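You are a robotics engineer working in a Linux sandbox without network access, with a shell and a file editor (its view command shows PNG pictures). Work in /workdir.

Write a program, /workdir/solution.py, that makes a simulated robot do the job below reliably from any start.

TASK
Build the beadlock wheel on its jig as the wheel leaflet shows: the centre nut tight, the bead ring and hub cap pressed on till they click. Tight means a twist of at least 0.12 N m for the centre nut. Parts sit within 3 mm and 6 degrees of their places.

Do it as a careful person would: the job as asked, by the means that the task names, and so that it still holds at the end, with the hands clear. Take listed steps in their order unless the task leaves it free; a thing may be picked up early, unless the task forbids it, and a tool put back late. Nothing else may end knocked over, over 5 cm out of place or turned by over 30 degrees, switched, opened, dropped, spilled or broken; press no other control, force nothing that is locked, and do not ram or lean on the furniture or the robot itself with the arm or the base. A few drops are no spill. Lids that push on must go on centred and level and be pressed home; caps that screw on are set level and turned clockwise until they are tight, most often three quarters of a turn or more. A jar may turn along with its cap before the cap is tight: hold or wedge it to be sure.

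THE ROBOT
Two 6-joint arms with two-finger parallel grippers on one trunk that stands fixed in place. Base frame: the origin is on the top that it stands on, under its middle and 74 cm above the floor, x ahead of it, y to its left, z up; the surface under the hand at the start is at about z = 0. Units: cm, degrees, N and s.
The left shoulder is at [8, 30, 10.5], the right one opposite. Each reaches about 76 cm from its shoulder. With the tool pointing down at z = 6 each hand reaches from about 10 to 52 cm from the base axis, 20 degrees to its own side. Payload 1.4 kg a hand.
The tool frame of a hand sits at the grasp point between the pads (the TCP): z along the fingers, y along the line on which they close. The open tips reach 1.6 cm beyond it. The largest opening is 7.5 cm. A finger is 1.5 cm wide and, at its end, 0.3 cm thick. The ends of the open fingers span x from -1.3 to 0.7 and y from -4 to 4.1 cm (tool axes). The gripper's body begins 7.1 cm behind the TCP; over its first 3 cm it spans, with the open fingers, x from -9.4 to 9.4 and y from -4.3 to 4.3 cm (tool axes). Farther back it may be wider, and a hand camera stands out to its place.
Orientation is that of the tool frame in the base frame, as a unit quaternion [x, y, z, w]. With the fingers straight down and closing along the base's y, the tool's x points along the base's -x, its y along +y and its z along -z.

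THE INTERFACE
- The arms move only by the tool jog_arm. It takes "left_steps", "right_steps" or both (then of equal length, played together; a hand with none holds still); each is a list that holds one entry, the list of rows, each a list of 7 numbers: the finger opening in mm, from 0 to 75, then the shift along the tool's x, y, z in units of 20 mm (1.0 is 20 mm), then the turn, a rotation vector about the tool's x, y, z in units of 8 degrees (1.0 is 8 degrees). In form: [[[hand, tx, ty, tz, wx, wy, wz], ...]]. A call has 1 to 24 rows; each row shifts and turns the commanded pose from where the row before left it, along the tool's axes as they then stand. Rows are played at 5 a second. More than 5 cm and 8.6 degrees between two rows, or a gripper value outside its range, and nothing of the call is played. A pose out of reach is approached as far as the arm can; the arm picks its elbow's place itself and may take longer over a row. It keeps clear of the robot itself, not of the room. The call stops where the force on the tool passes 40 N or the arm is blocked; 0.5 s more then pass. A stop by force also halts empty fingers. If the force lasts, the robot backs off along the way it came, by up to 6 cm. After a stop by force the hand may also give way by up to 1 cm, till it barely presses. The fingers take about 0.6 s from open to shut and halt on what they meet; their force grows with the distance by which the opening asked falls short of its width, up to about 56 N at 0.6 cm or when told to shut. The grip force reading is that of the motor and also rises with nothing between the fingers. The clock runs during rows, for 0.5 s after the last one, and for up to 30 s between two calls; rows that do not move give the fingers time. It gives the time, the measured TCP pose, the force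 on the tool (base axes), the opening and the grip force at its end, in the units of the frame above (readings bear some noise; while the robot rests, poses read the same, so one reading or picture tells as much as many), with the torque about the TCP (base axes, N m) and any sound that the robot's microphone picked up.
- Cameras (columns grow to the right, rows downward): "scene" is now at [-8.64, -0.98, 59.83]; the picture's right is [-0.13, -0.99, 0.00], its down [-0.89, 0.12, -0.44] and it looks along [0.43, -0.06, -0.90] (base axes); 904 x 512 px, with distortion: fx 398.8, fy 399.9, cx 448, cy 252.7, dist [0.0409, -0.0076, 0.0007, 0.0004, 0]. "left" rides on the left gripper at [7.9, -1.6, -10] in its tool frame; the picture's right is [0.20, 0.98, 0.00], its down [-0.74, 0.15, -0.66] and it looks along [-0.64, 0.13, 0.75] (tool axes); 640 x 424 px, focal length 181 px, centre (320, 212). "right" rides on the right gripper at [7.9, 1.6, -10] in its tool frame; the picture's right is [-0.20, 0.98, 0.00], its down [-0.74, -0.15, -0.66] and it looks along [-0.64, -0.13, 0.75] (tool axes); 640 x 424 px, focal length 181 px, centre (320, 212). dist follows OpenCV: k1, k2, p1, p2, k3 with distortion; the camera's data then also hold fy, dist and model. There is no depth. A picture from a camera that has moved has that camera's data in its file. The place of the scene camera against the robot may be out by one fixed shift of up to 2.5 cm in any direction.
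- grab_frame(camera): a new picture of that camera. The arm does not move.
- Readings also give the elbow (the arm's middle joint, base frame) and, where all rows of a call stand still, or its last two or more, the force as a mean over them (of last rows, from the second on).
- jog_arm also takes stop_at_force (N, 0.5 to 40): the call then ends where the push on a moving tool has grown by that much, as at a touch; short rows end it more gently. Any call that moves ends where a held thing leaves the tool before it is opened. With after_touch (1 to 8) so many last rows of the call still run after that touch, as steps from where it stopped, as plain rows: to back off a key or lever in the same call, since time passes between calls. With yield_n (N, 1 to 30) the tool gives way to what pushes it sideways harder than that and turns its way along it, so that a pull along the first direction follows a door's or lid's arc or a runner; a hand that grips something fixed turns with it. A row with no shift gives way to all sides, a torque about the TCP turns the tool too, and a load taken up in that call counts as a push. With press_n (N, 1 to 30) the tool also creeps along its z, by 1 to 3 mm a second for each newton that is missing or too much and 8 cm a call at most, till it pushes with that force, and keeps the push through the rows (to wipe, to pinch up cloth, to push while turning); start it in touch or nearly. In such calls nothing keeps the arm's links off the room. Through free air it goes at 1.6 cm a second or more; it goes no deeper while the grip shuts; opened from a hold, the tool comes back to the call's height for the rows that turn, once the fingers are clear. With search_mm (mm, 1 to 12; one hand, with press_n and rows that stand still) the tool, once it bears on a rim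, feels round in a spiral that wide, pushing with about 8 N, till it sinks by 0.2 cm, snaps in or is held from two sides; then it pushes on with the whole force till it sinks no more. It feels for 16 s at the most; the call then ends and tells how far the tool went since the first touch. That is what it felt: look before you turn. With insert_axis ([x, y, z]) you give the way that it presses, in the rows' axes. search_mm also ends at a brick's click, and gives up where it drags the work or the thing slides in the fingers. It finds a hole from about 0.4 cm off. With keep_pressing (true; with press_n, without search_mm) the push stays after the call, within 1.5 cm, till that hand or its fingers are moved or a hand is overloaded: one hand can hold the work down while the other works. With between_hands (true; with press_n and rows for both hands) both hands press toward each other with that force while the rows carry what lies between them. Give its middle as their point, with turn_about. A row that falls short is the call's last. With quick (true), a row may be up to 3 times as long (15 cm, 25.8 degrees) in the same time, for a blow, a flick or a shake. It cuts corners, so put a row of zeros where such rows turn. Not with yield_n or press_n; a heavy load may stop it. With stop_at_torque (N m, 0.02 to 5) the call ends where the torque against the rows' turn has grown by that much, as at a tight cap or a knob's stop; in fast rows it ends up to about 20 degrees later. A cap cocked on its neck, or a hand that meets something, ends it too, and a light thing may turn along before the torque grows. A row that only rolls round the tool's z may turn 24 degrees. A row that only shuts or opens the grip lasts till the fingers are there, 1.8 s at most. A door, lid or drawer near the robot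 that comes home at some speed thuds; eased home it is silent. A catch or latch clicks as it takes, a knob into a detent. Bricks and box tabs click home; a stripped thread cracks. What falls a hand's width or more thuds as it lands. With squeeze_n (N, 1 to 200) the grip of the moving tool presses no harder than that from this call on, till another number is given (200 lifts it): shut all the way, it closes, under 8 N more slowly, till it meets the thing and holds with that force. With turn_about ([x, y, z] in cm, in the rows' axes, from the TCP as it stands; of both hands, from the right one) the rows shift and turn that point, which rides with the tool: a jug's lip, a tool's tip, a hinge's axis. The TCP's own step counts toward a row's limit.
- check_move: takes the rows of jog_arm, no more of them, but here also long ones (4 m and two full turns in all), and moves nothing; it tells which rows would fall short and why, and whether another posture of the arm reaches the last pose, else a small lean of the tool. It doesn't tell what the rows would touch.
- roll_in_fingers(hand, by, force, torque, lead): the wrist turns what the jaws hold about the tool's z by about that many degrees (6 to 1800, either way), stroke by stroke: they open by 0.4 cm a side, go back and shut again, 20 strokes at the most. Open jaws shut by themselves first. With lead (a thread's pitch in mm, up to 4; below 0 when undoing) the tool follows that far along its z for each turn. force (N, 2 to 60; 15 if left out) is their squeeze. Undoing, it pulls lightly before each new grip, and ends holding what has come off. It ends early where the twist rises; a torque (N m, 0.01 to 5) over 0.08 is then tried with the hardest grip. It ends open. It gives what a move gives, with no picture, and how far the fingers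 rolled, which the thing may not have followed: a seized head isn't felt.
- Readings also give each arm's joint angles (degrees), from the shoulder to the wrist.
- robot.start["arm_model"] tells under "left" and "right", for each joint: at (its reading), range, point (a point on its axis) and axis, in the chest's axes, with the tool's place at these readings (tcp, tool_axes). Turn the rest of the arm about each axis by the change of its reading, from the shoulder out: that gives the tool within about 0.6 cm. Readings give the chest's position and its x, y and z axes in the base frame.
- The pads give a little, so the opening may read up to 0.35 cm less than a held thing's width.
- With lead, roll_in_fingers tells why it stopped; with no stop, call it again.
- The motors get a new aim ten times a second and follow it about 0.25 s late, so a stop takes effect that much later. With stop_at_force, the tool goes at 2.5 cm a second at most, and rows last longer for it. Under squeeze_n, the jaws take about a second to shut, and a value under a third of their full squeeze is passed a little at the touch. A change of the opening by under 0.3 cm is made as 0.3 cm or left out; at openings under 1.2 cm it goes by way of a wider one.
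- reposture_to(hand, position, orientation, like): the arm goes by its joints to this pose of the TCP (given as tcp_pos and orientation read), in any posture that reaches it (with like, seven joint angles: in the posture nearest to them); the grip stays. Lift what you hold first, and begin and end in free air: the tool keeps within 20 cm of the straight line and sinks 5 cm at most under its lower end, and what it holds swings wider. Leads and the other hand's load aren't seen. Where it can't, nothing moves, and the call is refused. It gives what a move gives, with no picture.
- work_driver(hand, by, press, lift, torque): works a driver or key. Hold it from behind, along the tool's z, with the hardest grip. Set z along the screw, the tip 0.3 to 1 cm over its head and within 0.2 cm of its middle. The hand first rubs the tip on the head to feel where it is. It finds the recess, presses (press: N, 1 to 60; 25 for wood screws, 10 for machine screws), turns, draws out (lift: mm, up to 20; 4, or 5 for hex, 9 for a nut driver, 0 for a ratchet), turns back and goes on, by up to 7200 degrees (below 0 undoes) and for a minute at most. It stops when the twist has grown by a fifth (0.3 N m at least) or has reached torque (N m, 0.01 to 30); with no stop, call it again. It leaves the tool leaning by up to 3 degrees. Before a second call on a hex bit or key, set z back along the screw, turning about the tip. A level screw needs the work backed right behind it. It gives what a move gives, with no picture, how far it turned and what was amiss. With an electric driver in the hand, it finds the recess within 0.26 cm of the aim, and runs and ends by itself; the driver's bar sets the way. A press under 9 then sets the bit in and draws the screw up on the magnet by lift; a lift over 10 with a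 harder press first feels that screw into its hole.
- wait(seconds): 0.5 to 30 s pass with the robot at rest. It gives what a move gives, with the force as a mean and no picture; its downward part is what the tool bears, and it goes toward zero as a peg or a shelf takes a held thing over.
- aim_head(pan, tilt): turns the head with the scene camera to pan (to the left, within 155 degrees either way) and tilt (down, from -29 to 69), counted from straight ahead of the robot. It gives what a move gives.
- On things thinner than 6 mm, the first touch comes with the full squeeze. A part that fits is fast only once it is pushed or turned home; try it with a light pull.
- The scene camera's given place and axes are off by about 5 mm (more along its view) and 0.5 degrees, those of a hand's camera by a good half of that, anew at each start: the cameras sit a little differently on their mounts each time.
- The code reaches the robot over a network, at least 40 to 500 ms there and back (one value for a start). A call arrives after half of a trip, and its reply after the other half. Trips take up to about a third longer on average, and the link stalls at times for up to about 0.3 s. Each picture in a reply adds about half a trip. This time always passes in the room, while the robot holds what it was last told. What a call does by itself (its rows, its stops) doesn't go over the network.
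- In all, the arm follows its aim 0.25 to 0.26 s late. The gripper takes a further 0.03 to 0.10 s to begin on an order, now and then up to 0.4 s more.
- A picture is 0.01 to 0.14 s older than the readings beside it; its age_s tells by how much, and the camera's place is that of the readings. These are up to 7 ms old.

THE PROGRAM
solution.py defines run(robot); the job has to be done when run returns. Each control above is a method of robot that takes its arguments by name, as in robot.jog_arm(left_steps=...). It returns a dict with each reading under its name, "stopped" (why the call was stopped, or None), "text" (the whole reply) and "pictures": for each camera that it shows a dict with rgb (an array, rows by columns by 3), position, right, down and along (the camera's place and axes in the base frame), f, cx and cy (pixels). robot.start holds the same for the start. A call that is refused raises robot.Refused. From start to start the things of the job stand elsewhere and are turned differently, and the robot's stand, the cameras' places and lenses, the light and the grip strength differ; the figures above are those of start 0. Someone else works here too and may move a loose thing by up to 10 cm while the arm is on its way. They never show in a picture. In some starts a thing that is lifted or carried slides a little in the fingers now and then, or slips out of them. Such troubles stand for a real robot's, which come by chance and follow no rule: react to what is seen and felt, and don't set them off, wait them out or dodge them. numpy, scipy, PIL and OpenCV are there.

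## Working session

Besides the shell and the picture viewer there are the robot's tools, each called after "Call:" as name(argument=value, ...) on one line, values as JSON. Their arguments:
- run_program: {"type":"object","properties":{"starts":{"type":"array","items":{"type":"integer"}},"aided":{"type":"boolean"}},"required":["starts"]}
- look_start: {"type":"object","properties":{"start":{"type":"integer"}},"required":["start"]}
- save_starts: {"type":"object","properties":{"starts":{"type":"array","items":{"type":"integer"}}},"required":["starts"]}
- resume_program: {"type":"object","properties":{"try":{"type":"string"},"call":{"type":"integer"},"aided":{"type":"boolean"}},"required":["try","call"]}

Start 0 reads:
t: 0.0
left_tcp_pos: [39.76, 29.63, 10.93]
left_orientation: [0.0, 1.0, -0.002, -0.01]
left_wrist_force: [0.3, 0.2, -0.2]
left_ft_torque: [-0.01, 0.03, 0.0]
left_finger_gap: 7.49
left_grip_force: 0.0
left_joint angles: [0.4, 25.7, 0.0, 76.8, 78.7, 89.7, 0.4]
left_elbow: [19.49, 29.9, 34.3]
right_tcp_pos: [39.82, -29.65, 11.72]
right_orientation: [0.003, 1.0, 0.002, -0.017]
right_wrist_force: [0.1, 0.2, -0.5]
right_ft_torque: [-0.01, -0.02, 0.04]
right_finger_gap: 7.49
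right_grip_force: 0.0
right_joint angles: [0.4, 26.6, 0.0, 73.8, 81.5, 89.8, 0.7]
right_elbow: [19.81, -29.9, 34.11]
chest position: [-0.0, -0.01, 10.5]
chest axes: [[1.0, 0.0, 0.0], [0.0, 1.0, 0.0], [0.0, 0.0, 1.0]]
head pan, tilt: [-7.6, 64.1]
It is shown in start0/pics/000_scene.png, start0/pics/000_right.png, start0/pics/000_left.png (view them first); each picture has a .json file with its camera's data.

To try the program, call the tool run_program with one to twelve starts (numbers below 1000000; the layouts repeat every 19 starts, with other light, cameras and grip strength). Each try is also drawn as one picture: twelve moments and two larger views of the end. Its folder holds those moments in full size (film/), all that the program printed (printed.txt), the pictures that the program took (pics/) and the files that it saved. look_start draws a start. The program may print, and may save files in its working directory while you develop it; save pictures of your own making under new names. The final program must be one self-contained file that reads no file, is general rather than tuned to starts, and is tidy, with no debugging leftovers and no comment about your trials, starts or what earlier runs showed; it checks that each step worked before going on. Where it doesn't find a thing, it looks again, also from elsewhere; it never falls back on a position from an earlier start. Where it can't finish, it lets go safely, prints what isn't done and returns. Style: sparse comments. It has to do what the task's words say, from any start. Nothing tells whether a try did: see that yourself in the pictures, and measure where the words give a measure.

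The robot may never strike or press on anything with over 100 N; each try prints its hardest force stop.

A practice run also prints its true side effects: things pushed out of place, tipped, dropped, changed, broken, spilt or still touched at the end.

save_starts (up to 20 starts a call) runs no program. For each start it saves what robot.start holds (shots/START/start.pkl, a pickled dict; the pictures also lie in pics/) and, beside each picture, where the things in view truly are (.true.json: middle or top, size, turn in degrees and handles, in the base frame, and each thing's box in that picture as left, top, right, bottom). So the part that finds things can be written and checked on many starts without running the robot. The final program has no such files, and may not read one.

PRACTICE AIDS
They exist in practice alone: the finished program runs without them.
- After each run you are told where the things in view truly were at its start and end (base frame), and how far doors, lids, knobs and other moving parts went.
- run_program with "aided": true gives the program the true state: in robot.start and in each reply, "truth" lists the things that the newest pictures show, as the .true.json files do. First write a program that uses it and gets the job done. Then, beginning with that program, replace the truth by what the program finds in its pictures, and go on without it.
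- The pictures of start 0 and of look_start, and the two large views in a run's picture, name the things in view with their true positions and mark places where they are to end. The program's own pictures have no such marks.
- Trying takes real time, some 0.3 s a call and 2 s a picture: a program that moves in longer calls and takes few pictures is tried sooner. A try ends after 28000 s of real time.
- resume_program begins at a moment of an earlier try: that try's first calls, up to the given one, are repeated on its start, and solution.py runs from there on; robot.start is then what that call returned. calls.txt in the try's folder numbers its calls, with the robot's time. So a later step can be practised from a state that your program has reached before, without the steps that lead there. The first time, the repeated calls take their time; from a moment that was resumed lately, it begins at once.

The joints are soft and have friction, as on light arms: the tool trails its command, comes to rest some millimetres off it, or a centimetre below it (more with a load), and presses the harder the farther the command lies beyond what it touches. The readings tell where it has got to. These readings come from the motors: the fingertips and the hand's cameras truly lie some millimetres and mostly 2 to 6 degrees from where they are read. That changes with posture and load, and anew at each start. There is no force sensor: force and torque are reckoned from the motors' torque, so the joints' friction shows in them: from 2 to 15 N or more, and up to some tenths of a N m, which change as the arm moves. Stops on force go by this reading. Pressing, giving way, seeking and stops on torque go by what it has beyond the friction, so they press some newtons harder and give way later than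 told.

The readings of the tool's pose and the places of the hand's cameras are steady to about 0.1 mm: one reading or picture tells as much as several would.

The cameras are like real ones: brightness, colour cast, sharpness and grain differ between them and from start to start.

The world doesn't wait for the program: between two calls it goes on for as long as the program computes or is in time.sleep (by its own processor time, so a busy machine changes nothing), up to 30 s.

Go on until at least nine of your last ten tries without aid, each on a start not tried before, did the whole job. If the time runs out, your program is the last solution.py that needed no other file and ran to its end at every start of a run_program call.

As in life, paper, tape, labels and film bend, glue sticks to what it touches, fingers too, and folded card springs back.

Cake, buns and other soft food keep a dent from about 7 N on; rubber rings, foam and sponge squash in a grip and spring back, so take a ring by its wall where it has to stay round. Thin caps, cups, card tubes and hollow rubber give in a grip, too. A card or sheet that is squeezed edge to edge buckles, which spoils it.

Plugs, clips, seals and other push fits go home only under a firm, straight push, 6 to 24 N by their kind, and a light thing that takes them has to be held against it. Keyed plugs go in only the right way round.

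```bash
cd /workdir; ls -laR . | head -50; cat start0/pics/*.json; nproc; python3 -V
```

```text
.:
total 16
drwxr-xr-x  4 agent agent 4096 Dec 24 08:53 .
drwxr-xr-x 22 root  root  4096 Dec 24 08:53 ..
drwxr-xr-x  2 agent agent 4096 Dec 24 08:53 pics
drwxr-xr-x  3 agent agent 4096 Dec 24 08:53 start0

./pics:
total 8
drwxr-xr-x 2 agent agent 4096 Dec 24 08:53 .
drwxr-xr-x 4 agent agent 4096 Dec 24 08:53 ..

./start0:
total 12
drwxr-xr-x 3 agent agent 4096 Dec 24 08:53 .
drwxr-xr-x 4 agent agent 4096 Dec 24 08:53 ..
drwxr-xr-x 2 agent agent 4096 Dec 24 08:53 pics

./start0/pics:
total 1476
drwxr-xr-x 2 agent agent   4096 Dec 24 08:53 .
drwxr-xr-x 3 agent agent   4096 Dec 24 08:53 ..
-rw-r--r-- 1 agent agent    195 Jan  1  1970 000_left.json
-rw-r--r-- 1 agent agent 419651 Jan  1  1970 000_left.png
-rw-r--r-- 1 agent agent    196 Jan  1  1970 000_right.json
-rw-r--r-- 1 agent agent 349616 Jan  1  1970 000_right.png
-rw-r--r-- 1 agent agent    273 Jan  1  1970 000_scene.json
-rw-r--r-- 1 agent agent 714773 Jan  1  1970 000_scene.png
{"position": [32.15, 28.08, 20.99], "right": [-0.2057, 0.9786, -0.0004], "down": [0.7527, 0.1584, 0.639], "along": [0.6255, 0.1311, -0.7692], "f": 180.8, "cx": 320.0, "cy": 212.0, "age_s": 0.021}{"position": [32.27, -28.0, 22.0], "right": [0.2054, 0.9787, -0.0033], "down": [0.7594, -0.1572, 0.6313], "along": [0.6173, -0.1322, -0.7754], "f": 180.8, "cx": 320.0, "cy": 212.0, "age_s": 0.022}{"position": [-8.64, -0.98, 59.83], "right": [-0.1329, -0.9911, 0.0], "down": [-0.8915, 0.1195, -0.4369], "along": [0.433, -0.0581, -0.8995], "f": 398.8, "cx": 448.0, "cy": 252.7, "fy": 399.9, "dist": [0.0409, -0.0076, 0.0007, 0.0004, 0], "model": "radial", "age_s": 0.019}2
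Python 3.13.15
```

View /workdir/start0/pics/000_scene.png

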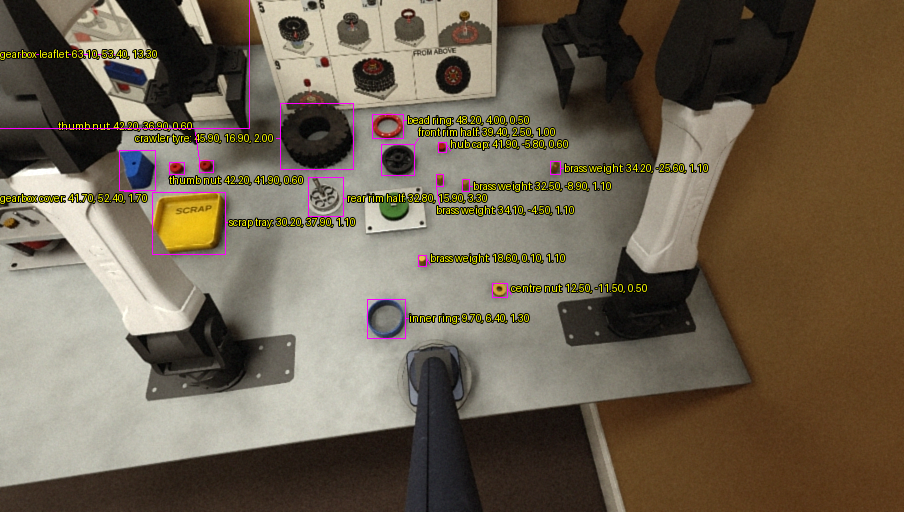

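View /workdir/start0/pics/000_right.png

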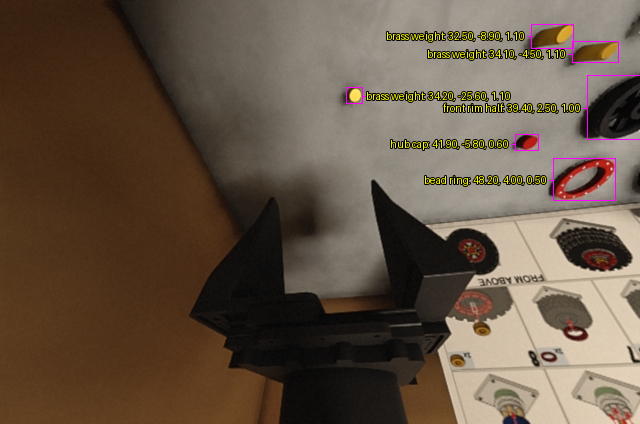

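View /workdir/start0/pics/000_left.png

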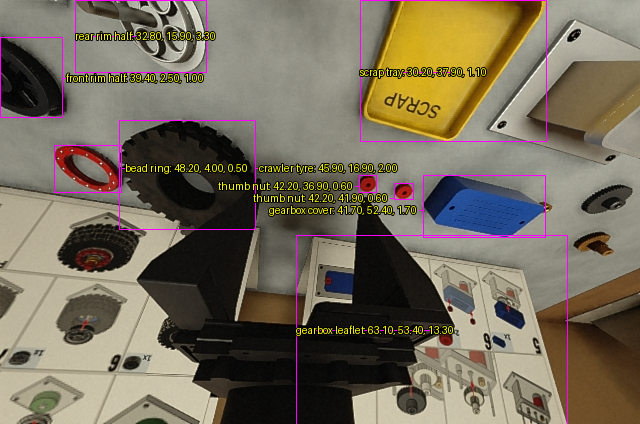

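Call:
save_starts(starts=[0,1,2,3,4,5,6,7,8,9,10,11,12,13,14,15,16,17,18])

```text
shots/0: start.pkl, pics/000_scene.true.json, pics/000_right.true.json, pics/000_left.true.json
shots/1: start.pkl, pics/000_scene.true.json, pics/000_right.true.json, pics/000_left.true.json
shots/2: start.pkl, pics/000_scene.true.json, pics/000_right.true.json, pics/000_left.true.json
shots/3: start.pkl, pics/000_scene.true.json, pics/000_right.true.json, pics/000_left.true.json
shots/4: start.pkl, pics/000_scene.true.json, pics/000_right.true.json, pics/000_left.true.json
shots/5: start.pkl, pics/000_scene.true.json, pics/000_right.true.json, pics/000_left.true.json
shots/6: start.pkl, pics/000_scene.true.json, pics/000_right.true.json, pics/000_left.true.json
shots/7: start.pkl, pics/000_scene.true.json, pics/000_right.true.json, pics/000_left.true.json
shots/8: start.pkl, pics/000_scene.true.json, pics/000_right.true.json, pics/000_left.true.json
shots/9: start.pkl, pics/000_scene.true.json, pics/000_right.true.json, pics/000_left.true.json
shots/10: start.pkl, pics/000_scene.true.json, pics/000_right.true.json, pics/000_left.true.json
shots/11: start.pkl, pics/000_scene.true.json, pics/000_right.true.json, pics/000_left.true.json
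shots/12: start.pkl, pics/000_scene.true.json, pics/000_right.true.json, pics/000_left.true.json
shots/13: start.pkl, pics/000_scene.true.json, pics/000_right.true.json, pics/000_left.true.json
shots/14: start.pkl, pics/000_scene.true.json, pics/000_right.true.json, pics/000_left.true.json
shots/15: start.pkl, pics/000_scene.true.json, pics/000_right.true.json, pics/000_left.true.json
shots/16: start.pkl, pics/000_scene.true.json, pics/000_right.true.json, pics/000_left.true.json
shots/17: start.pkl, pics/000_scene.true.json, pics/000_right.true.json, pics/000_left.true.json
shots/18: start.pkl, pics/000_scene.true.json, pics/000_right.true.json, pics/000_left.true.json
```

```bash
cd /workdir; cat > solution.py <<'E'
import numpy as np, pickle
from PIL import Image
def run(robot):
    print([m for m in dir(robot) if not m.startswith('_')])
    print({k:v for k,v in robot.start.items() if k!='pictures'})
    for i,(p,t) in enumerate([(0,35),(0,50),(20,35),(-20,35),(0,69)]):
        r=robot.aim_head(pan=p,tilt=t)
        print(r['text'], list(r['pictures']))
        r=robot.grab_frame(camera='scene')
        print(r['text'], list(r['pictures']))
E
```

```text
(no output)
```

Call:
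run_program(starts=[0], aided=true)

```text
start 0: the program ran to its end; ended at 10 s after 10 calls; force stops 0; side effects: none; picture: runs/002_start0/film.png
truly, at the start (base frame, cm): rear rim half middle [32.8, 15.9, 3.3], turned -74.0 degrees; brass weight middle [32.5, -8.9, 1.1], turned 11.0 degrees; brass weight middle [34.1, -4.5, 1.1], turned -111.0 degrees; brass weight middle [18.6, 0.1, 1.1], turned -89.0 degrees; brass weight middle [34.2, -25.6, 1.1], turned -179.0 degrees; inner ring middle [9.7, 6.4, 1.3], turned -72.0 degrees; crawler tyre middle [45.9, 16.9, 2.0], turned -179.0 degrees; front rim half middle [39.4, 2.5, 1.0], turned -169.0 degrees; bead ring middle [48.2, 4.0, 0.5], turned 155.0 degrees; centre nut middle [12.5, -11.5, 0.5], turned -163.0 degrees; hub cap middle [41.9, -5.8, 0.6], turned -73.0 degrees; thumb nut middle [42.2, 36.9, 0.6], turned -90.0 degrees; thumb nut middle [42.2, 41.9, 0.6], turned -90.0 degrees; scrap tray middle [30.2, 37.9, 1.1], turned -90.0 degrees; gearbox cover middle [41.7, 52.4, 1.7], turned -90.0 degrees; gearbox leaflet middle [63.1, 53.4, 13.3], turned -90.0 degrees
truly, at the end (base frame, cm): rear rim half middle [32.8, 15.9, 3.3], turned -74.0 degrees; brass weight middle [32.5, -8.9, 1.1], turned 11.0 degrees; brass weight middle [34.1, -4.5, 1.1], turned -111.0 degrees; brass weight middle [18.6, 0.1, 1.1], turned -89.0 degrees; brass weight middle [34.2, -25.6, 1.1], turned -179.0 degrees; inner ring middle [9.7, 6.4, 1.3], turned -72.0 degrees; crawler tyre middle [45.9, 16.9, 2.0], turned -179.0 degrees; front rim half middle [39.4, 2.5, 1.0], turned -169.0 degrees; bead ring middle [48.2, 4.0, 0.5], turned 155.0 degrees; centre nut middle [12.5, -11.5, 0.5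], turned -163.0 degrees; hub cap middle [41.9, -5.8, 0.6], turned -73.0 degrees; thumb nut middle [42.2, 36.9, 0.6], turned -90.0 degrees; thumb nut middle [42.2, 41.9, 0.6], turned -90.0 degrees; scrap tray middle [30.2, 37.9, 1.1], turned -90.0 degrees; gearbox cover middle [41.7, 52.4, 1.7], turned -90.0 degrees; gearbox leaflet middle [63.1, 53.4, 13.3], turned -90.0 degrees
t_finger_gap: 7.49
right_grip_force: 0.1
right_joint angles: [0.4, 26.6, 0.0, 73.8, 81.4, 89.8, 0.7]
right_elbow: [19.81, -29.9, 34.11]
chest position: [-0.0, -0.01, 10.5]
chest axes: [[1.0, 0.0, 0.0], [0.0, 1.0, 0.0], [0.0, 0.0, 1.0]]
head pan, tilt: [-0.1, 49.9] []
taken ['scene']
t: 5.4
left_tcp_pos: [39.77, 29.61, 10.93]
left_orientation: [0.0, 1.0, -0.002, -0.01]
left_wrist_force: [1.0, -0.6, 0.8]
left_ft_torque: [0.0, 0.01, 0.02]
left_finger_gap: 7.49
left_grip_force: 0.1
left_joint angles: [0.4, 25.7, 0.0, 76.8, 78.7, 89.7, 0.4]
left_elbow: [19.49, 29.9, 34.3]
right_tcp_pos: [39.83, -29.64, 11.71]
right_orientation: [0.003, 1.0, 0.002, -0.017]
right_wrist_force: [0.3, -0.1, -0.5]
right_ft_torque: [0.03, -0.01, -0.01]
right_finger_gap: 7.49
right_grip_force: 0.0
right_joint angles: [0.4, 26.6, 0.0, 73.8, 81.4, 89.8, 0.7]
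right_elbow: [19.81, -29.9, 34.11]
chest position: [-0.0, -0.01, 10.5]
chest axes: [[1.0, 0.0, 0.0], [0.0, 1.0, 0.0], [0.0, 0.0, 1.0]]
head pan, tilt: [20.1, 35.0] []
taken ['scene']
t: 7.6
left_tcp_pos: [39.77, 29.61, 10.93]
left_orientation: [0.0, 1.0, -0.002, -0.01]
left_wrist_force: [-0.3, -1.2, -0.2]
left_ft_torque: [0.02, 0.03, 0.0]
left_finger_gap: 7.49
left_grip_force: 0.2
left_joint angles: [0.4, 25.7, 0.0, 76.8, 78.7, 89.7, 0.4]
left_elbow: [19.49, 29.9, 34.3]
right_tcp_pos: [39.83, -29.64, 11.71]
right_orientation: [0.003, 1.0, 0.002, -0.016]
right_wrist_force: [-0.2, -0.1, 1.3]
right_ft_torque: [-0.02, 0.03, -0.01]
right_finger_gap: 7.49
right_grip_force: 0.1
right_joint angles: [0.4, 26.6, 0.0, 73.8, 81.4, 89.8, 0.7]
right_elbow: [19.81, -29.9, 34.11]
chest position: [-0.0, -0.01, 10.5]
chest axes: [[1.0, 0.0, 0.0], [0.0, 1.0, 0.0], [0.0, 0.0, 1.0]]
head pan, tilt: [-19.9, 35.0] []
taken ['scene']
t: 9.7
left_tcp_pos: [39.77, 29.61, 10.93]
left_orientation: [0.0, 1.0, -0.002, -0.01]
left_wrist_force: [0.3, 0.9, 0.2]
left_ft_torque: [0.01, -0.01, -0.01]
left_finger_gap: 7.49
left_grip_force: 0.0
left_joint angles: [0.4, 25.7, 0.0, 76.8, 78.7, 89.7, 0.4]
left_elbow: [19.49, 29.9, 34.3]
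right_tcp_pos: [39.83, -29.64, 11.71]
right_orientation: [0.003, 1.0, 0.002, -0.016]
right_wrist_force: [-0.5, 0.5, 0.3]
right_ft_torque: [0.01, -0.01, 0.0]
right_finger_gap: 7.49
right_grip_force: 0.1
right_joint angles: [0.4, 26.6, 0.0, 73.8, 81.4, 89.8, 0.7]
right_elbow: [19.81, -29.9, 34.11]
chest position: [-0.0, -0.01, 10.5]
chest axes: [[1.0, 0.0, 0.0], [0.0, 1.0, 0.0], [0.0, 0.0, 1.0]]
head pan, tilt: [-0.1, 68.7] []
taken ['scene']
```

```bash
cd /workdir; ls -R runs/002_start0 shots/0; head -c 5000 runs/002_start0/printed.txt; cat shots/0/pics/000_scene.true.json
```

```text
runs/002_start0:
calls.txt
film
film.png
pics
printed.txt
solution.py

runs/002_start0/film:
00_0s.png
01_2s.png
02_2s.png
03_4s.png
04_4s.png
05_6s.png
06_6s.png
07_8s.png
08_8s.png
09_10s.png
10_10s.png
11_10s.png

runs/002_start0/pics:
000_left.json
000_left.png
000_right.json
000_right.png
000_scene.json
000_scene.png
002_scene.json
002_scene.png
004_scene.json
004_scene.png
006_scene.json
006_scene.png
008_scene.json
008_scene.png
010_scene.json
010_scene.png

shots/0:
pics
start.pkl

shots/0/pics:
000_left.json
000_left.png
000_left.true.json
000_right.json
000_right.png
000_right.true.json
000_scene.json
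000_scene.png
000_scene.true.json
['Refused', 'start']
{'stopped': None, 'text': 't: 0.0\nleft_tcp_pos: [39.76, 29.63, 10.93]\nleft_orientation: [0.0, 1.0, -0.002, -0.01]\nleft_wrist_force: [0.3, 0.2, -0.2]\nleft_ft_torque: [-0.01, 0.03, 0.0]\nleft_finger_gap: 7.49\nleft_grip_force: 0.0\nleft_joint angles: [0.4, 25.7, 0.0, 76.8, 78.7, 89.7, 0.4]\nleft_elbow: [19.49, 29.9, 34.3]\nright_tcp_pos: [39.82, -29.65, 11.72]\nright_orientation: [0.003, 1.0, 0.002, -0.017]\nright_wrist_force: [0.1, 0.2, -0.5]\nright_ft_torque: [-0.01, -0.02, 0.04]\nright_finger_gap: 7.49\nright_grip_force: 0.0\nright_joint angles: [0.4, 26.6, 0.0, 73.8, 81.5, 89.8, 0.7]\nright_elbow: [19.81, -29.9, 34.11]\nchest position: [-0.0, -0.01, 10.5]\nchest axes: [[1.0, 0.0, 0.0], [0.0, 1.0, 0.0], [0.0, 0.0, 1.0]]\nhead pan, tilt: [-7.6, 64.1]', 't': 0.0, 'left_tcp_pos': [39.76, 29.63, 10.93], 'left_orientation': [0.0, 1.0, -0.002, -0.01], 'left_wrist_force': [0.3, 0.2, -0.2], 'left_ft_torque': [-0.01, 0.03, 0.0], 'left_finger_gap': 7.49, 'left_grip_force': 0.0, 'left_joint angles': [0.4, 25.7, 0.0, 76.8, 78.7, 89.7, 0.4], 'left_elbow': [19.49, 29.9, 34.3], 'right_tcp_pos': [39.82, -29.65, 11.72], 'right_orientation': [0.003, 1.0, 0.002, -0.017], 'right_wrist_force': [0.1, 0.2, -0.5], 'right_ft_torque': [-0.01, -0.02, 0.04], 'right_finger_gap': 7.49, 'right_grip_force': 0.0, 'right_joint angles': [0.4, 26.6, 0.0, 73.8, 81.5, 89.8, 0.7], 'right_elbow': [19.81, -29.9, 34.11], 'chest position': [-0.0, -0.01, 10.5], 'chest axes': [[1.0, 0.0, 0.0], [0.0, 1.0, 0.0], [0.0, 0.0, 1.0]], 'head pan, tilt': [-7.6, 64.1], 'truth': [{'name': 'rear rim half', 'centre': [32.8, 15.9, 3.3], 'size': [6.0, 6.0, 6.6], 'yaw': -74.0, 'tilt': 0, 'foot_top_z': [0.0, 6.6]}, {'name': 'brass weight', 'centre': [32.5, -8.9, 1.1], 'size':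 [1.2, 1.2, 2.2], 'yaw': 11.0, 'tilt': 0, 'foot_top_z': [0.0, 2.2]}, {'name': 'brass weight', 'centre': [34.1, -4.5, 1.1], 'size': [1.2, 1.2, 2.2], 'yaw': -111.0, 'tilt': 0, 'foot_top_z': [0.0, 2.2]}, {'name': 'brass weight', 'centre': [18.6, 0.1, 1.1], 'size': [1.2, 1.2, 2.2], 'yaw': -89.0, 'tilt': 0, 'foot_top_z': [0.0, 2.2]}, {'name': 'brass weight', 'centre': [34.2, -25.6, 1.1], 'size': [1.2, 1.2, 2.2], 'yaw': -179.0, 'tilt': 0, 'foot_top_z': [0.0, 2.2]}, {'name': 'inner ring', 'centre': [9.7, 6.4, 1.3], 'size': [5.3, 5.3, 2.6], 'yaw': -72.0, 'tilt': 0, 'foot_top_z': [0.0, 2.6]}, {'name': 'crawler tyre', 'centre': [45.9, 16.9, 2.0], 'size': [12.0, 12.0, 4.0], 'yaw': -179.0, 'tilt': 0, 'foot_top_z': [0.0, 4.0]}, {'name': 'front rim half', 'centre': [39.4, 2.5, 1.0], 'size': [5.9, 5.9, 2.0], 'yaw': -169.0, 'tilt': 0, 'foot_top_z': [0.0, 2.0]}, {'name': 'bead ring', 'centre': [48.2, 4.0, 0.5], 'size': [5.7, 5.7, 0.9], 'yaw': 155.0, 'tilt': 0, 'foot_top_z': [0.0, 0.9]}, {'name': 'centre nut', 'centre': [12.5, -11.5, 0.5], 'size': [2.0, 2.0, 1.0], 'yaw': -163.0, 'tilt': 0, 'foot_top_z': [0.0, 1.0]}, {'name': 'hub cap', 'centre': [41.9, -5.8, 0.6], 'size': [1.5, 1.5, 1.1], 'yaw': -73.0, 'tilt': 0, 'foot_top_z': [0.0, 1.1]}, {'name': 'thumb nut', 'centre': [42.2, 36.9, 0.6], 'size': [1.8, 1.8, 1.2], 'yaw': -90.0, 'tilt': 0, 'foot_top_z': [0.0, 1.2]}, {'name': 'thumb nut', 'centre': [42.2, 41.9, 0.6], 'size': [1.8, 1.8, 1.2], 'yaw': -90.0, 'tilt': 0, 'foot_top_z': [0.0, 1.2]}, {'name': 'scrap tray', 'centre': [30.2, 37.9, 1.1], 'size': [10.0, 10.0, 2.2], 'yaw': -90.0, 'tilt': 0, 'foot_top_z': [0.0, 2.2]}, {'name': 'gearbox cover', 'centre': [41.7, 52.4, 1.7], 'size': [12.4, 5.6, 3.4], 'yaw': -90.0, 'tilt': 0, 'foot_top_z': [0.0, 3.4]}, {'name': 'gearbox leaflet', 'centre': [63.1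, 53.4, 13.3], 'size': [42.0, 19.3, 26.5], 'yaw': -90.0, 'tilt': 0, 'foot_top_z': [0.0, 26.5]}], 'arm_model': {'left': {'at': [0.41, 25.74, 0.0, 76.78, 78.72, 89.69, 0.44], 'range': [[-148.0, 173.0], [-88.0, 118.0], [0.0, 0.0], [2.0, 175.0], [-88.0, 88.0], [2.0, 178.0], [-118.0, 118.0]], 'point': [[6.0, 30.0, -4.09], [8.0, 29.98, 0.0], [8.0, 29.98, 0.0], [19.47, 29.9, 23.78], [44.68, 29.72, 24.33], [48.47, 29.7, 16.84], [44.45, 29.71, 13.4]], 'axis': [[0.0, 0.0, -1.0], [0.0072, 1.0, 0.0], [0.0, 0.0, 0.0], [0.0072, 1.0, 0.0], [0.0072, 1.0, 0.0], [0.9997, -0.0072, -0.0218], [0.0218, 0.0053, 0.9997]], 'slides': [False, False, False, False, False, False, False], 'tcp': [39.76, 29.63, 0.4], 'tool_axes': [[-0.9998, -0.0004, 0.0218], [-0.0006, 1.0, -0.0053], [-0.0218, -0.0053, -0.9997]]}, 'right': {'at': [0.36, 26.6, 0.0, 73.82, 81.45, 89.79, 0.65], 'range': [[-148.0, 173.0], [-88.0, 118.0], [0.0, 0.0], [2.0, 175.0], [-88.0, 88.0], [2.0, 178.0], [-118.0, 118.0]], 'point': [[6.0, -30.0, -4.09], [8.0, -29.98, 0.0], [8.0, -29.98, 0.0], [19.82, -29.91, 23.61], [45.0, -29.75, 25.08], [48.71, -29.73, 17.56], [44.64, -29.74, 14.16]], 'axis': [[0.0, 0.0, 1.0], [-0.0063, 1.0, 0.0], [0.0, 0.0, 0.0], [-0.0063, 1.0, 0.0], [-0.0063, 1.0, 0.0], [-0.9995, -0.0063, 0.0326], [-0.0326, 0.0035, -0.9995]], 'slides': [False, False, False, False, False, False, False], 'tcp': [39.82, -29.67, 1.21], 'tool_axes': [[-0.9995, 0.005, 0.{"time_s": 0.0, "things": [{"name": "rear rim half", "centre": [32.8, 15.9, 3.3], "size": [6.0, 6.0, 6.6], "yaw": -74.0, "tilt": 0, "foot_top_z": [0.0, 6.6], "box": [308, 177, 343, 216]}, {"name": "brass weight", "centre": [32.5, -8.9, 1.1], "size": [1.2, 1.2, 2.2], "yaw": 11.0, "tilt": 0, "foot_top_z": [0.0, 2.2], "box": [462, 179, 469, 191]}, {"name": "brass weight", "centre":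 [34.1, -4.5, 1.1], "size": [1.2, 1.2, 2.2], "yaw": -111.0, "tilt": 0, "foot_top_z": [0.0, 2.2], "box": [436, 174, 443, 186]}, {"name": "brass weight", "centre": [18.6, 0.1, 1.1], "size": [1.2, 1.2, 2.2], "yaw": -89.0, "tilt": 0, "foot_top_z": [0.0, 2.2], "box": [418, 255, 426, 266]}, {"name": "brass weight", "centre": [34.2, -25.6, 1.1], "size": [1.2, 1.2, 2.2], "yaw": -179.0, "tilt": 0, "foot_top_z": [0.0, 2.2], "box": [550, 161, 560, 174]}, {"name": "inner ring", "centre": [9.7, 6.4, 1.3], "size": [5.3, 5.3, 2.6], "yaw": -72.0, "tilt": 0, "foot_top_z": [0.0, 2.6], "box": [367, 299, 405, 338]}, {"name": "crawler tyre", "centre": [45.9, 16.9, 2.0], "size": [12.0, 12.0, 4.0], "yaw": -179.0, "tilt": 0, "foot_top_z": [0.0, 4.0], "box": [280, 103, 353, 169]}, {"name": "front rim half", "centre": [39.4, 2.5, 1.0], "size": [5.9, 5.9, 2.0], "yaw": -169.0, "tilt": 0, "foot_top_z": [0.0, 2.0], "box": [381, 144, 414, 175]}, {"name": "bead ring", "centre": [48.2, 4.0, 0.5], "size": [5.7, 5.7, 0.9], "yaw": 155.0, "tilt": 0, "foot_top_z": [0.0, 0.9], "box": [372, 114, 403, 138]}, {"name": "centre nut", "centre": [12.5, -11.5, 0.5], "size": [2.0, 2.0, 1.0], "yaw": -163.0, "tilt": 0, "foot_top_z": [0.0, 1.0], "box": [492, 283, 507, 297]}, {"name": "hub cap", "centre": [41.9, -5.8, 0.6], "size": [1.5, 1.5, 1.1], "yaw": -73.0, "tilt": 0, "foot_top_z": [0.0, 1.1], "box": [438, 142, 446, 152]}, {"name": "thumb nut", "centre": [42.2, 36.9, 0.6], "size": [1.8, 1.8, 1.2], "yaw": -90.0, "tilt": 0, "foot_top_z": [0.0, 1.2], "box": [199, 160, 213, 172]}, {"name": "thumb nut", "centre": [42.2, 41.9, 0.6], "size": [1.8, 1.8, 1.2], "yaw": -90.0, "tilt": 0, "foot_top_z": [0.0, 1.2], "box": [169, 162, 184, 174]}, {"name": "scrap tray", "centre": [30.2, 37.9, 1.1], "size": [10.0, 10.0, 2.2], "yaw": -90.0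, "tilt": 0, "foot_top_z": [0.0, 2.2], "box": [152, 192, 225, 254]}, {"name": "gearbox cover", "centre": [41.7, 52.4, 1.7], "size": [12.4, 5.6, 3.4], "yaw": -90.0, "tilt": 0, "foot_top_z": [0.0, 3.4], "box": [119, 150, 155, 190]}, {"name": "gearbox leaflet", "centre": [63.1, 53.4, 13.3], "size": [42.0, 19.3, 26.5], "yaw": -90.0, "tilt": 0, "foot_top_z": [0.0, 26.5], "box": [-21, -16, 249, 128]}]}
```

View /workdir/runs/002_start0/film.png

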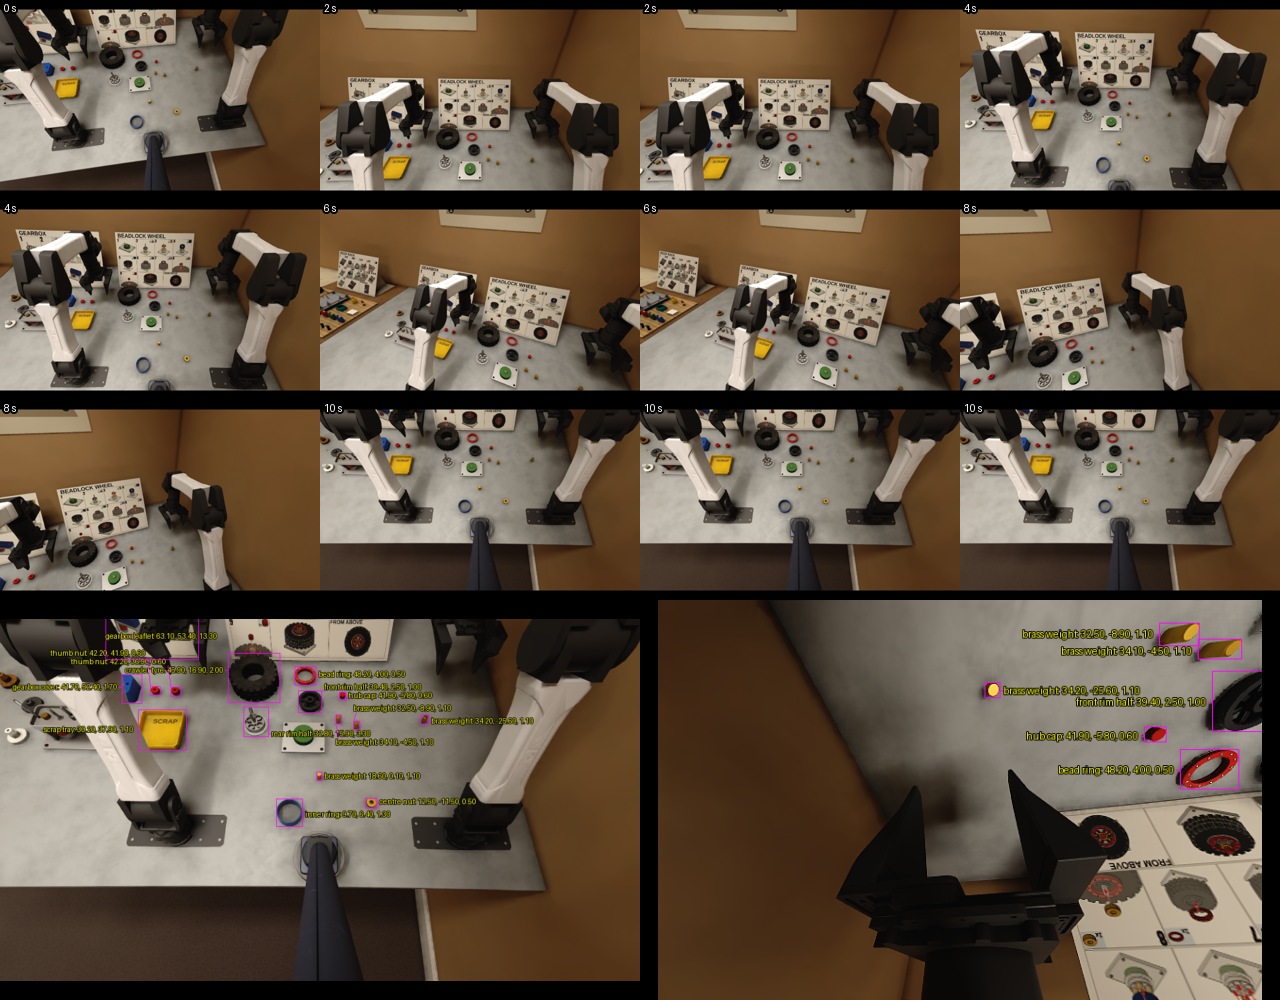

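```bash
cd /workdir; mkdir -p v; python3 -c "
from PIL import Image
im=Image.open('runs/002_start0/pics/004_scene.png').crop((310,55,560,240)).resize((1500,1110),Image.LANCZOS); im.save('v/a.png')
W=Image.new('RGB',(1800,1700))
for i in range(19):
    im=Image.open(f'shots/{i}/pics/000_scene.png').crop((150,0,750,400)).resize((450,300))
    W.paste(im,((i%4)*450,(i//4)*300))
W.crop((0,0,1800,1500)).save('v/b.png')
"
python3 - <<'E'
import json,pickle
for i in range(19):
    s=pickle.load(open(f'/workdir/shots/{i}/start.pkl','rb'))
    d={}
    for c in ('scene','left','right'):
        for t in json.load(open(f'/workdir/shots/{i}/pics/000_{c}.true.json'))['things']:
            d[(t['name'],tuple(t.get('centre',t.get('top',[]))))]=t
    print(i,s['head pan, tilt'],s['left_tcp_pos'],s['right_tcp_pos'],s['chest position'])
    print('   ', '; '.join(f"{k[0]} {list(k[1])}"+(f" tilt{t['tilt']}" if t.get('tilt') else '') for k,t in d.items()))
E
```

```text
0 [-7.6, 64.1] [39.76, 29.63, 10.93] [39.82, -29.65, 11.72] [-0.0, -0.01, 10.5]
    rear rim half [32.8, 15.9, 3.3]; brass weight [32.5, -8.9, 1.1]; brass weight [34.1, -4.5, 1.1]; brass weight [18.6, 0.1, 1.1]; brass weight [34.2, -25.6, 1.1]; inner ring [9.7, 6.4, 1.3]; crawler tyre [45.9, 16.9, 2.0]; front rim half [39.4, 2.5, 1.0]; bead ring [48.2, 4.0, 0.5]; centre nut [12.5, -11.5, 0.5]; hub cap [41.9, -5.8, 0.6]; thumb nut [42.2, 36.9, 0.6]; thumb nut [42.2, 41.9, 0.6]; scrap tray [30.2, 37.9, 1.1]; gearbox cover [41.7, 52.4, 1.7]; gearbox leaflet [63.1, 53.4, 13.3]
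1 [-37.3, 51.8] [39.69, 29.66, 11.02] [18.76, -62.84, 11.74] [-0.02, -0.01, 10.48]
    rear rim half [44.6, -46.6, 3.3]; brass weight [37.4, -42.9, 1.1]; brass weight [28.6, -27.7, 1.1]; brass weight [33.1, -45.4, 1.1]; brass weight [32.9, -24.8, 1.1]; inner ring [11.8, -10.4, 1.3]; crawler tyre [38.9, -15.1, 2.0]; front rim half [14.5, -53.4, 1.0]; bead ring [26.2, -48.7, 0.5]; centre nut [42.7, -36.6, 0.5]; hub cap [38.8, -39.4, 0.6]; output gear [37.2, 30.4, 0.9]; gearbox cover [41.7, 12.4, 1.7]; gearbox leaflet [63.1, 13.4, 13.3]; thumb nut [42.2, 1.9, 0.6]; thumb nut [42.2, -3.1, 0.6]
2 [-5.0, 59.7] [39.8, 29.64, 10.8] [39.7, -29.69, 11.89] [-0.01, 0.0, 10.49]
    rear rim half [24.3, -11.2, 3.3]; brass weight [22.3, -1.3, 1.1]; brass weight [32.3, -4.3, 1.1]; brass weight [35.6, 12.2, 1.1]; brass weight [41.1, 13.5, 1.1]; inner ring [23.9, 14.0, 1.3]; crawler tyre [35.9, 22.9, 2.0]; front rim half [41.6, 1.3, 1.0]; bead ring [16.7, 5.1, 0.5]; centre nut [40.3, 9.2, 0.5]; hub cap [25.9, -19.9, 0.6]; thumb nut [42.2, 36.9, 0.6]; thumb nut [42.2, 41.9, 0.6]; scrap tray [30.2, 37.9, 1.1]; gearbox cover [41.7, 52.4, 1.7]; gearbox leaflet [63.1, 53.4, 13.3]
3 [7.7, 53.9] [39.85, 29.69, 11.0] [39.75, -29.69, 11.78] [0.02, -0.01, 10.51]
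    rear rim half [39.7, -0.7, 3.3]; brass weight [15.9, 11.2, 1.1]; brass weight [34.7, -11.1, 1.1]; brass weight [31.6, -16.7, 1.1]; brass weight [47.2, 1.1, 1.1]; inner ring [26.2, 20.9, 1.3]; crawler tyre [43.7, 23.3, 2.0]; front rim half [11.4, -2.9, 1.0]; bead ring [38.3, 9.1, 0.5]; centre nut [46.1, 9.0, 0.5]; hub cap [31.0, -13.4, 0.6]; thumb nut [42.2, 36.9, 0.6]; thumb nut [42.2, 41.9, 0.6]; scrap tray [30.2, 37.9, 1.1]; gearbox cover [41.7, 52.4, 1.7]; gearbox leaflet [63.1, 53.4, 13.3]
4 [-10.3, 64.4] [39.89, 29.71, 10.81] [39.79, -29.73, 11.79] [-0.0, -0.0, 10.5]
    rear rim half [16.8, -18.3, 3.3]; brass weight [36.7, -10.8, 1.1]; brass weight [41.0, -13.5, 1.1]; brass weight [29.3, 7.8, 1.1]; brass weight [22.4, 8.5, 1.1]; inner ring [4.7, 10.9, 1.3]; crawler tyre [39.0, 4.3, 2.0]; front rim half [22.3, -31.4, 1.0]; bead ring [33.7, 20.1, 0.5]; centre nut [29.6, -17.8, 0.5]; hub cap [32.4, -13.6, 0.6]; thumb nut [37.2, 31.9, 0.6]; thumb nut [37.2, 36.9, 0.6]; scrap tray [25.2, 32.9, 1.1]; gearbox cover [36.7, 47.4, 1.7]; gearbox leaflet [58.1, 48.4, 13.3]
5 [9.1, 64.4] [39.35, 29.64, 10.95] [39.81, -29.67, 11.69] [0.01, -0.0, 10.51]
    rear rim half [10.7, -1.3, 3.3]; brass weight [24.0, -17.7, 1.1]; brass weight [17.3, -4.7, 1.1]; brass weight [13.7, 8.1, 1.1]; brass weight [35.1, -21.3, 1.1]; inner ring [2.4, 10.2, 1.3]; crawler tyre [37.3, 21.2, 2.0]; front rim half [40.4, 7.7, 1.0]; bead ring [16.1, -12.6, 0.5]; centre nut [35.1, -7.7, 0.5]; hub cap [38.1, 1.0, 0.6]; thumb nut [37.2, 36.9, 0.6]; thumb nut [37.2, 41.9, 0.6]; scrap tray [25.2, 37.9, 1.1]; gearbox cover [36.7, 52.4, 1.7]; gearbox leaflet [58.1, 53.4, 13.3]
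6 [-12.1, 68.8] [39.76, 29.68, 11.31] [39.58, -29.67, 12.16] [0.01, 0.01, 10.51]
    rear rim half [18.5, 16.5, 3.3]; brass weight [31.4, -1.3, 1.1]; brass weight [19.6, -8.9, 1.1]; brass weight [13.5, -13.0, 1.1]; brass weight [6.1, -15.3, 1.1]; inner ring [37.9, 24.4, 1.3]; crawler tyre [35.9, 12.6, 2.0]; front rim half [41.4, -1.5, 1.0]; bead ring [33.9, -16.1, 0.5]; centre nut [19.5, 8.7, 0.5]; hub cap [14.3, -1.0, 0.6]; thumb nut [37.2, 31.9, 0.6]; thumb nut [37.2, 36.9, 0.6]; scrap tray [25.2, 32.9, 1.1]; gearbox cover [36.7, 47.4, 1.7]; gearbox leaflet [58.1, 48.4, 13.3]
7 [-12.1, 53.5] [39.83, 29.67, 11.84] [39.46, -29.7, 12.19] [0.01, 0.0, 10.5]
    rear rim half [15.0, 2.8, 3.3]; brass weight [14.9, 13.7, 1.1]; brass weight [31.9, -14.2, 1.1]; brass weight [41.2, -23.2, 1.1]; brass weight [29.9, -7.2, 1.1]; inner ring [37.8, 8.5, 1.3]; crawler tyre [40.0, 21.3, 2.0]; front rim half [48.1, 6.2, 1.0]; bead ring [44.9, -7.5, 0.5]; centre nut [19.2, -12.3, 0.5]; hub cap [25.8, -22.3, 0.6]; thumb nut [42.2, 36.9, 0.6]; thumb nut [42.2, 41.9, 0.6]; scrap tray [30.2, 37.9, 1.1]; gearbox cover [41.7, 52.4, 1.7]; gearbox leaflet [63.1, 53.4, 13.3]
8 [13.1, 49.9] [39.58, 29.68, 11.35] [39.7, -29.64, 11.86] [0.01, 0.0, 10.5]
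    rear rim half [25.9, 24.2, 3.3]; brass weight [50.3, 2.9, 1.1]; brass weight [12.2, -0.4, 1.1]; brass weight [33.8, -5.5, 1.1]; brass weight [48.6, -17.3, 1.1]; inner ring [15.4, 9.5, 1.3]; crawler tyre [38.4, 23.8, 2.0]; front rim half [30.2, 12.1, 1.0]; bead ring [32.4, -24.0, 0.5]; centre nut [19.4, -3.3, 0.5]; hub cap [18.5, 0.7, 0.6]; thumb nut [42.2, 36.9, 0.6]; thumb nut [42.2, 41.9, 0.6]; scrap tray [30.2, 37.9, 1.1]; gearbox cover [41.7, 52.4, 1.7]; gearbox leaflet [63.1, 53.4, 13.3]
9 [1.5, 53.2] [39.68, 29.62, 10.98] [39.76, -29.67, 11.78] [0.0, 0.01, 10.5]
    rear rim half [26.0, -10.9, 3.3]; brass weight [17.5, -2.9, 1.1]; brass weight [23.4, -23.3, 1.1]; brass weight [44.3, 3.2, 1.1]; brass weight [27.0, -24.3, 1.1]; inner ring [14.8, 3.2, 1.3]; crawler tyre [43.7, 23.2, 2.0]; front rim half [44.9, -20.3, 1.0]; bead ring [17.2, 16.8, 0.5]; centre nut [39.3, -12.3, 0.5]; hub cap [47.8, -8.9, 0.6]; thumb nut [42.2, 36.9, 0.6]; thumb nut [42.2, 41.9, 0.6]; scrap tray [30.2, 37.9, 1.1]; gearbox cover [41.7, 52.4, 1.7]; gearbox leaflet [63.1, 53.4, 13.3]
10 [-7.5, 55.4] [39.74, 29.63, 11.02] [39.7, -29.69, 11.88] [-0.02, 0.01, 10.51]
    rear rim half [17.2, 0.9, 3.3]; brass weight [14.3, -25.6, 1.1]; brass weight [46.6, -3.8, 1.1]; brass weight [24.2, -8.9, 1.1]; brass weight [33.1, -30.6, 1.1]; inner ring [27.5, 13.1, 1.3]; crawler tyre [41.8, 16.7, 2.0]; front rim half [16.8, 14.5, 1.0]; bead ring [32.1, -13.8, 0.5]; centre nut [37.8, 0.5, 0.5]; hub cap [41.5, -14.5, 0.6]; thumb nut [42.2, 31.9, 0.6]; thumb nut [42.2, 36.9, 0.6]; scrap tray [30.2, 32.9, 1.1]; gearbox cover [41.7, 47.4, 1.7]; gearbox leaflet [63.1, 48.4, 13.3]
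11 [-13.8, 63.6] [39.73, 29.64, 11.05] [39.66, -29.66, 11.88] [0.02, 0.0, 10.51]
    rear rim half [2.9, -11.2, 3.3]; brass weight [15.5, 5.9, 1.1]; brass weight [39.7, -6.4, 1.1]; brass weight [33.5, -8.2, 1.1]; brass weight [28.0, -37.1, 1.1]; inner ring [24.1, 10.1, 1.3]; crawler tyre [37.2, 4.4, 2.0]; front rim half [33.2, -14.4, 1.0]; bead ring [23.6, -0.8, 0.5]; centre nut [24.7, -22.6, 0.5]; hub cap [43.8, -13.6, 0.6]; thumb nut [37.2, 26.9, 0.6]; gearbox cover [36.7, 37.4, 1.7]; thumb nut [37.2, 21.9, 0.6]; scrap tray [25.2, 22.9, 1.1]; gearbox leaflet [58.1, 38.4, 13.3]
12 [3.5, 60.2] [39.6, 29.69, 11.25] [39.49, -29.69, 12.08] [-0.0, 0.01, 10.5]
    rear rim half [17.2, -18.3, 3.3]; brass weight [18.9, -25.8, 1.1]; brass weight [27.4, -26.7, 1.1]; brass weight [42.0, -3.9, 1.1]; brass weight [47.8, -17.7, 1.1]; inner ring [18.9, 13.0, 1.3]; crawler tyre [39.4, 12.8, 2.0]; front rim half [16.1, 0.2, 1.0]; bead ring [29.9, -20.6, 0.5]; centre nut [26.6, 8.1, 0.5]; hub cap [33.8, -34.0, 0.6]; thumb nut [42.2, 31.9, 0.6]; thumb nut [42.2, 26.9, 0.6]; scrap tray [30.2, 27.9, 1.1]; gearbox cover [41.7, 42.4, 1.7]; gearbox leaflet [63.1, 43.4, 13.3]
13 [9.0, 65.2] [39.71, 29.69, 10.97] [39.81, -29.71, 11.74] [-0.02, -0.01, 10.5]
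    rear rim half [14.9, 5.5, 3.3]; brass weight [41.7, 4.6, 1.1]; brass weight [7.5, 14.8, 1.1]; brass weight [10.1, -16.8, 1.1]; brass weight [32.5, -3.4, 1.1]; inner ring [23.0, 15.4, 1.3]; crawler tyre [35.1, 14.6, 2.0]; front rim half [13.4, -4.7, 1.0]; bead ring [33.6, -14.6, 0.5]; centre nut [25.2, 8.3, 0.5]; hub cap [18.0, -21.8, 0.6]; thumb nut [37.2, 31.9, 0.6]; thumb nut [37.2, 36.9, 0.6]; scrap tray [25.2, 32.9, 1.1]; gearbox cover [36.7, 47.4, 1.7]; gearbox leaflet [58.1, 48.4, 13.3]
14 [-4.9, 54.7] [39.74, 29.66, 11.02] [39.67, -29.66, 11.92] [-0.0, -0.01, 10.5]
    rear rim half [11.3, 2.1, 3.3]; brass weight [34.8, -17.6, 1.1]; brass weight [31.2, -14.5, 1.1]; brass weight [41.4, -22.9, 1.1]; brass weight [38.9, -15.1, 1.1]; inner ring [24.1, -8.8, 1.3]; crawler tyre [40.3, 19.4, 2.0]; front rim half [37.6, 6.8, 1.0]; bead ring [39.8, -6.3, 0.5]; centre nut [32.6, -6.4, 0.5]; hub cap [34.9, -22.5, 0.6]; thumb nut [42.2, 36.9, 0.6]; thumb nut [42.2, 41.9, 0.6]; scrap tray [30.2, 37.9, 1.1]; gearbox cover [41.7, 52.4, 1.7]; gearbox leaflet [63.1, 53.4, 13.3]
15 [-7.1, 53.8] [39.28, 29.69, 11.04] [39.71, -29.67, 11.81] [0.01, 0.01, 10.51]
    rear rim half [20.2, -3.9, 3.3]; brass weight [18.7, 2.9, 1.1]; brass weight [39.6, -18.5, 1.1]; brass weight [21.5, 7.5, 1.1]; brass weight [29.6, -18.4, 1.1]; inner ring [38.8, -5.4, 1.3]; crawler tyre [39.9, 22.1, 2.0]; front rim half [42.4, 10.6, 1.0]; bead ring [47.2, -9.4, 0.5]; centre nut [32.8, -4.8, 0.5]; hub cap [40.0, 0.1, 0.6]; thumb nut [42.2, 36.9, 0.6]; scrap tray [30.2, 37.9, 1.1]; thumb nut [42.2, 41.9, 0.6]; gearbox cover [41.7, 52.4, 1.7]; gearbox leaflet [63.1, 53.4, 13.3]
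16 [26.2, 58.7] [39.6, 29.65, 11.01] [39.73, -29.66, 11.82] [-0.0, 0.01, 10.5]
    rear rim half [27.4, 16.2, 3.3]; brass weight [35.4, -4.1, 1.1]; brass weight [30.9, -3.2, 1.1]; brass weight [44.8, -5.2, 1.1]; brass weight [16.3, 7.9, 1.1]; inner ring [14.5, 22.8, 1.3]; crawler tyre [40.4, 17.6, 2.0]; front rim half [10.1, 1.4, 1.0]; bead ring [24.0, -7.6, 0.5]; centre nut [28.5, -14.5, 0.5]; hub cap [11.1, 14.8, 0.6]; thumb nut [37.2, 36.9, 0.6]; thumb nut [37.2, 41.9, 0.6]; scrap tray [25.2, 37.9, 1.1]; gearbox cover [36.7, 52.4, 1.7]; gearbox leaflet [58.1, 53.4, 13.3]
17 [-5.3, 55.5] [39.83, 29.64, 10.84] [39.76, -29.67, 11.7] [-0.02, 0.01, 10.5]
    rear rim half [46.7, -3.4, 3.3]; brass weight [29.8, -16.8, 1.1]; brass weight [22.9, -19.9, 1.1]; brass weight [25.9, 12.8, 1.1]; brass weight [19.1, 5.6, 1.1]; inner ring [30.7, 19.3, 1.3]; crawler tyre [43.6, 17.2, 2.0]; front rim half [27.5, -8.8, 1.0]; bead ring [11.3, 8.3, 0.5]; centre nut [41.7, 6.8, 0.5]; hub cap [16.5, -1.7, 0.6]; thumb nut [42.2, 36.9, 0.6]; thumb nut [42.2, 41.9, 0.6]; scrap tray [30.2, 37.9, 1.1]; gearbox cover [41.7, 52.4, 1.7]; gearbox leaflet [63.1, 53.4, 13.3]
18 [-1.3, 53.2] [39.42, 29.69, 11.29] [39.74, -29.66, 11.83] [-0.01, 0.01, 10.48]
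    rear rim half [44.2, -5.6, 3.3]; brass weight [26.3, -5.4, 1.1]; brass weight [24.5, -21.8, 1.1]; brass weight [33.1, -11.0, 1.1]; brass weight [31.9, -14.7, 1.1]; inner ring [29.0, 22.7, 1.3]; crawler tyre [40.6, 9.2, 2.0]; front rim half [20.6, 14.1, 1.0]; bead ring [15.0, -9.4, 0.5]; centre nut [9.0, -1.8, 0.5]; hub cap [36.5, -19.9, 0.6]; thumb nut [42.2, 36.9, 0.6]; scrap tray [30.2, 37.9, 1.1]; thumb nut [42.2, 41.9, 0.6]; gearbox cover [41.7, 52.4, 1.7]; gearbox leaflet [63.1, 53.4, 13.3]
```

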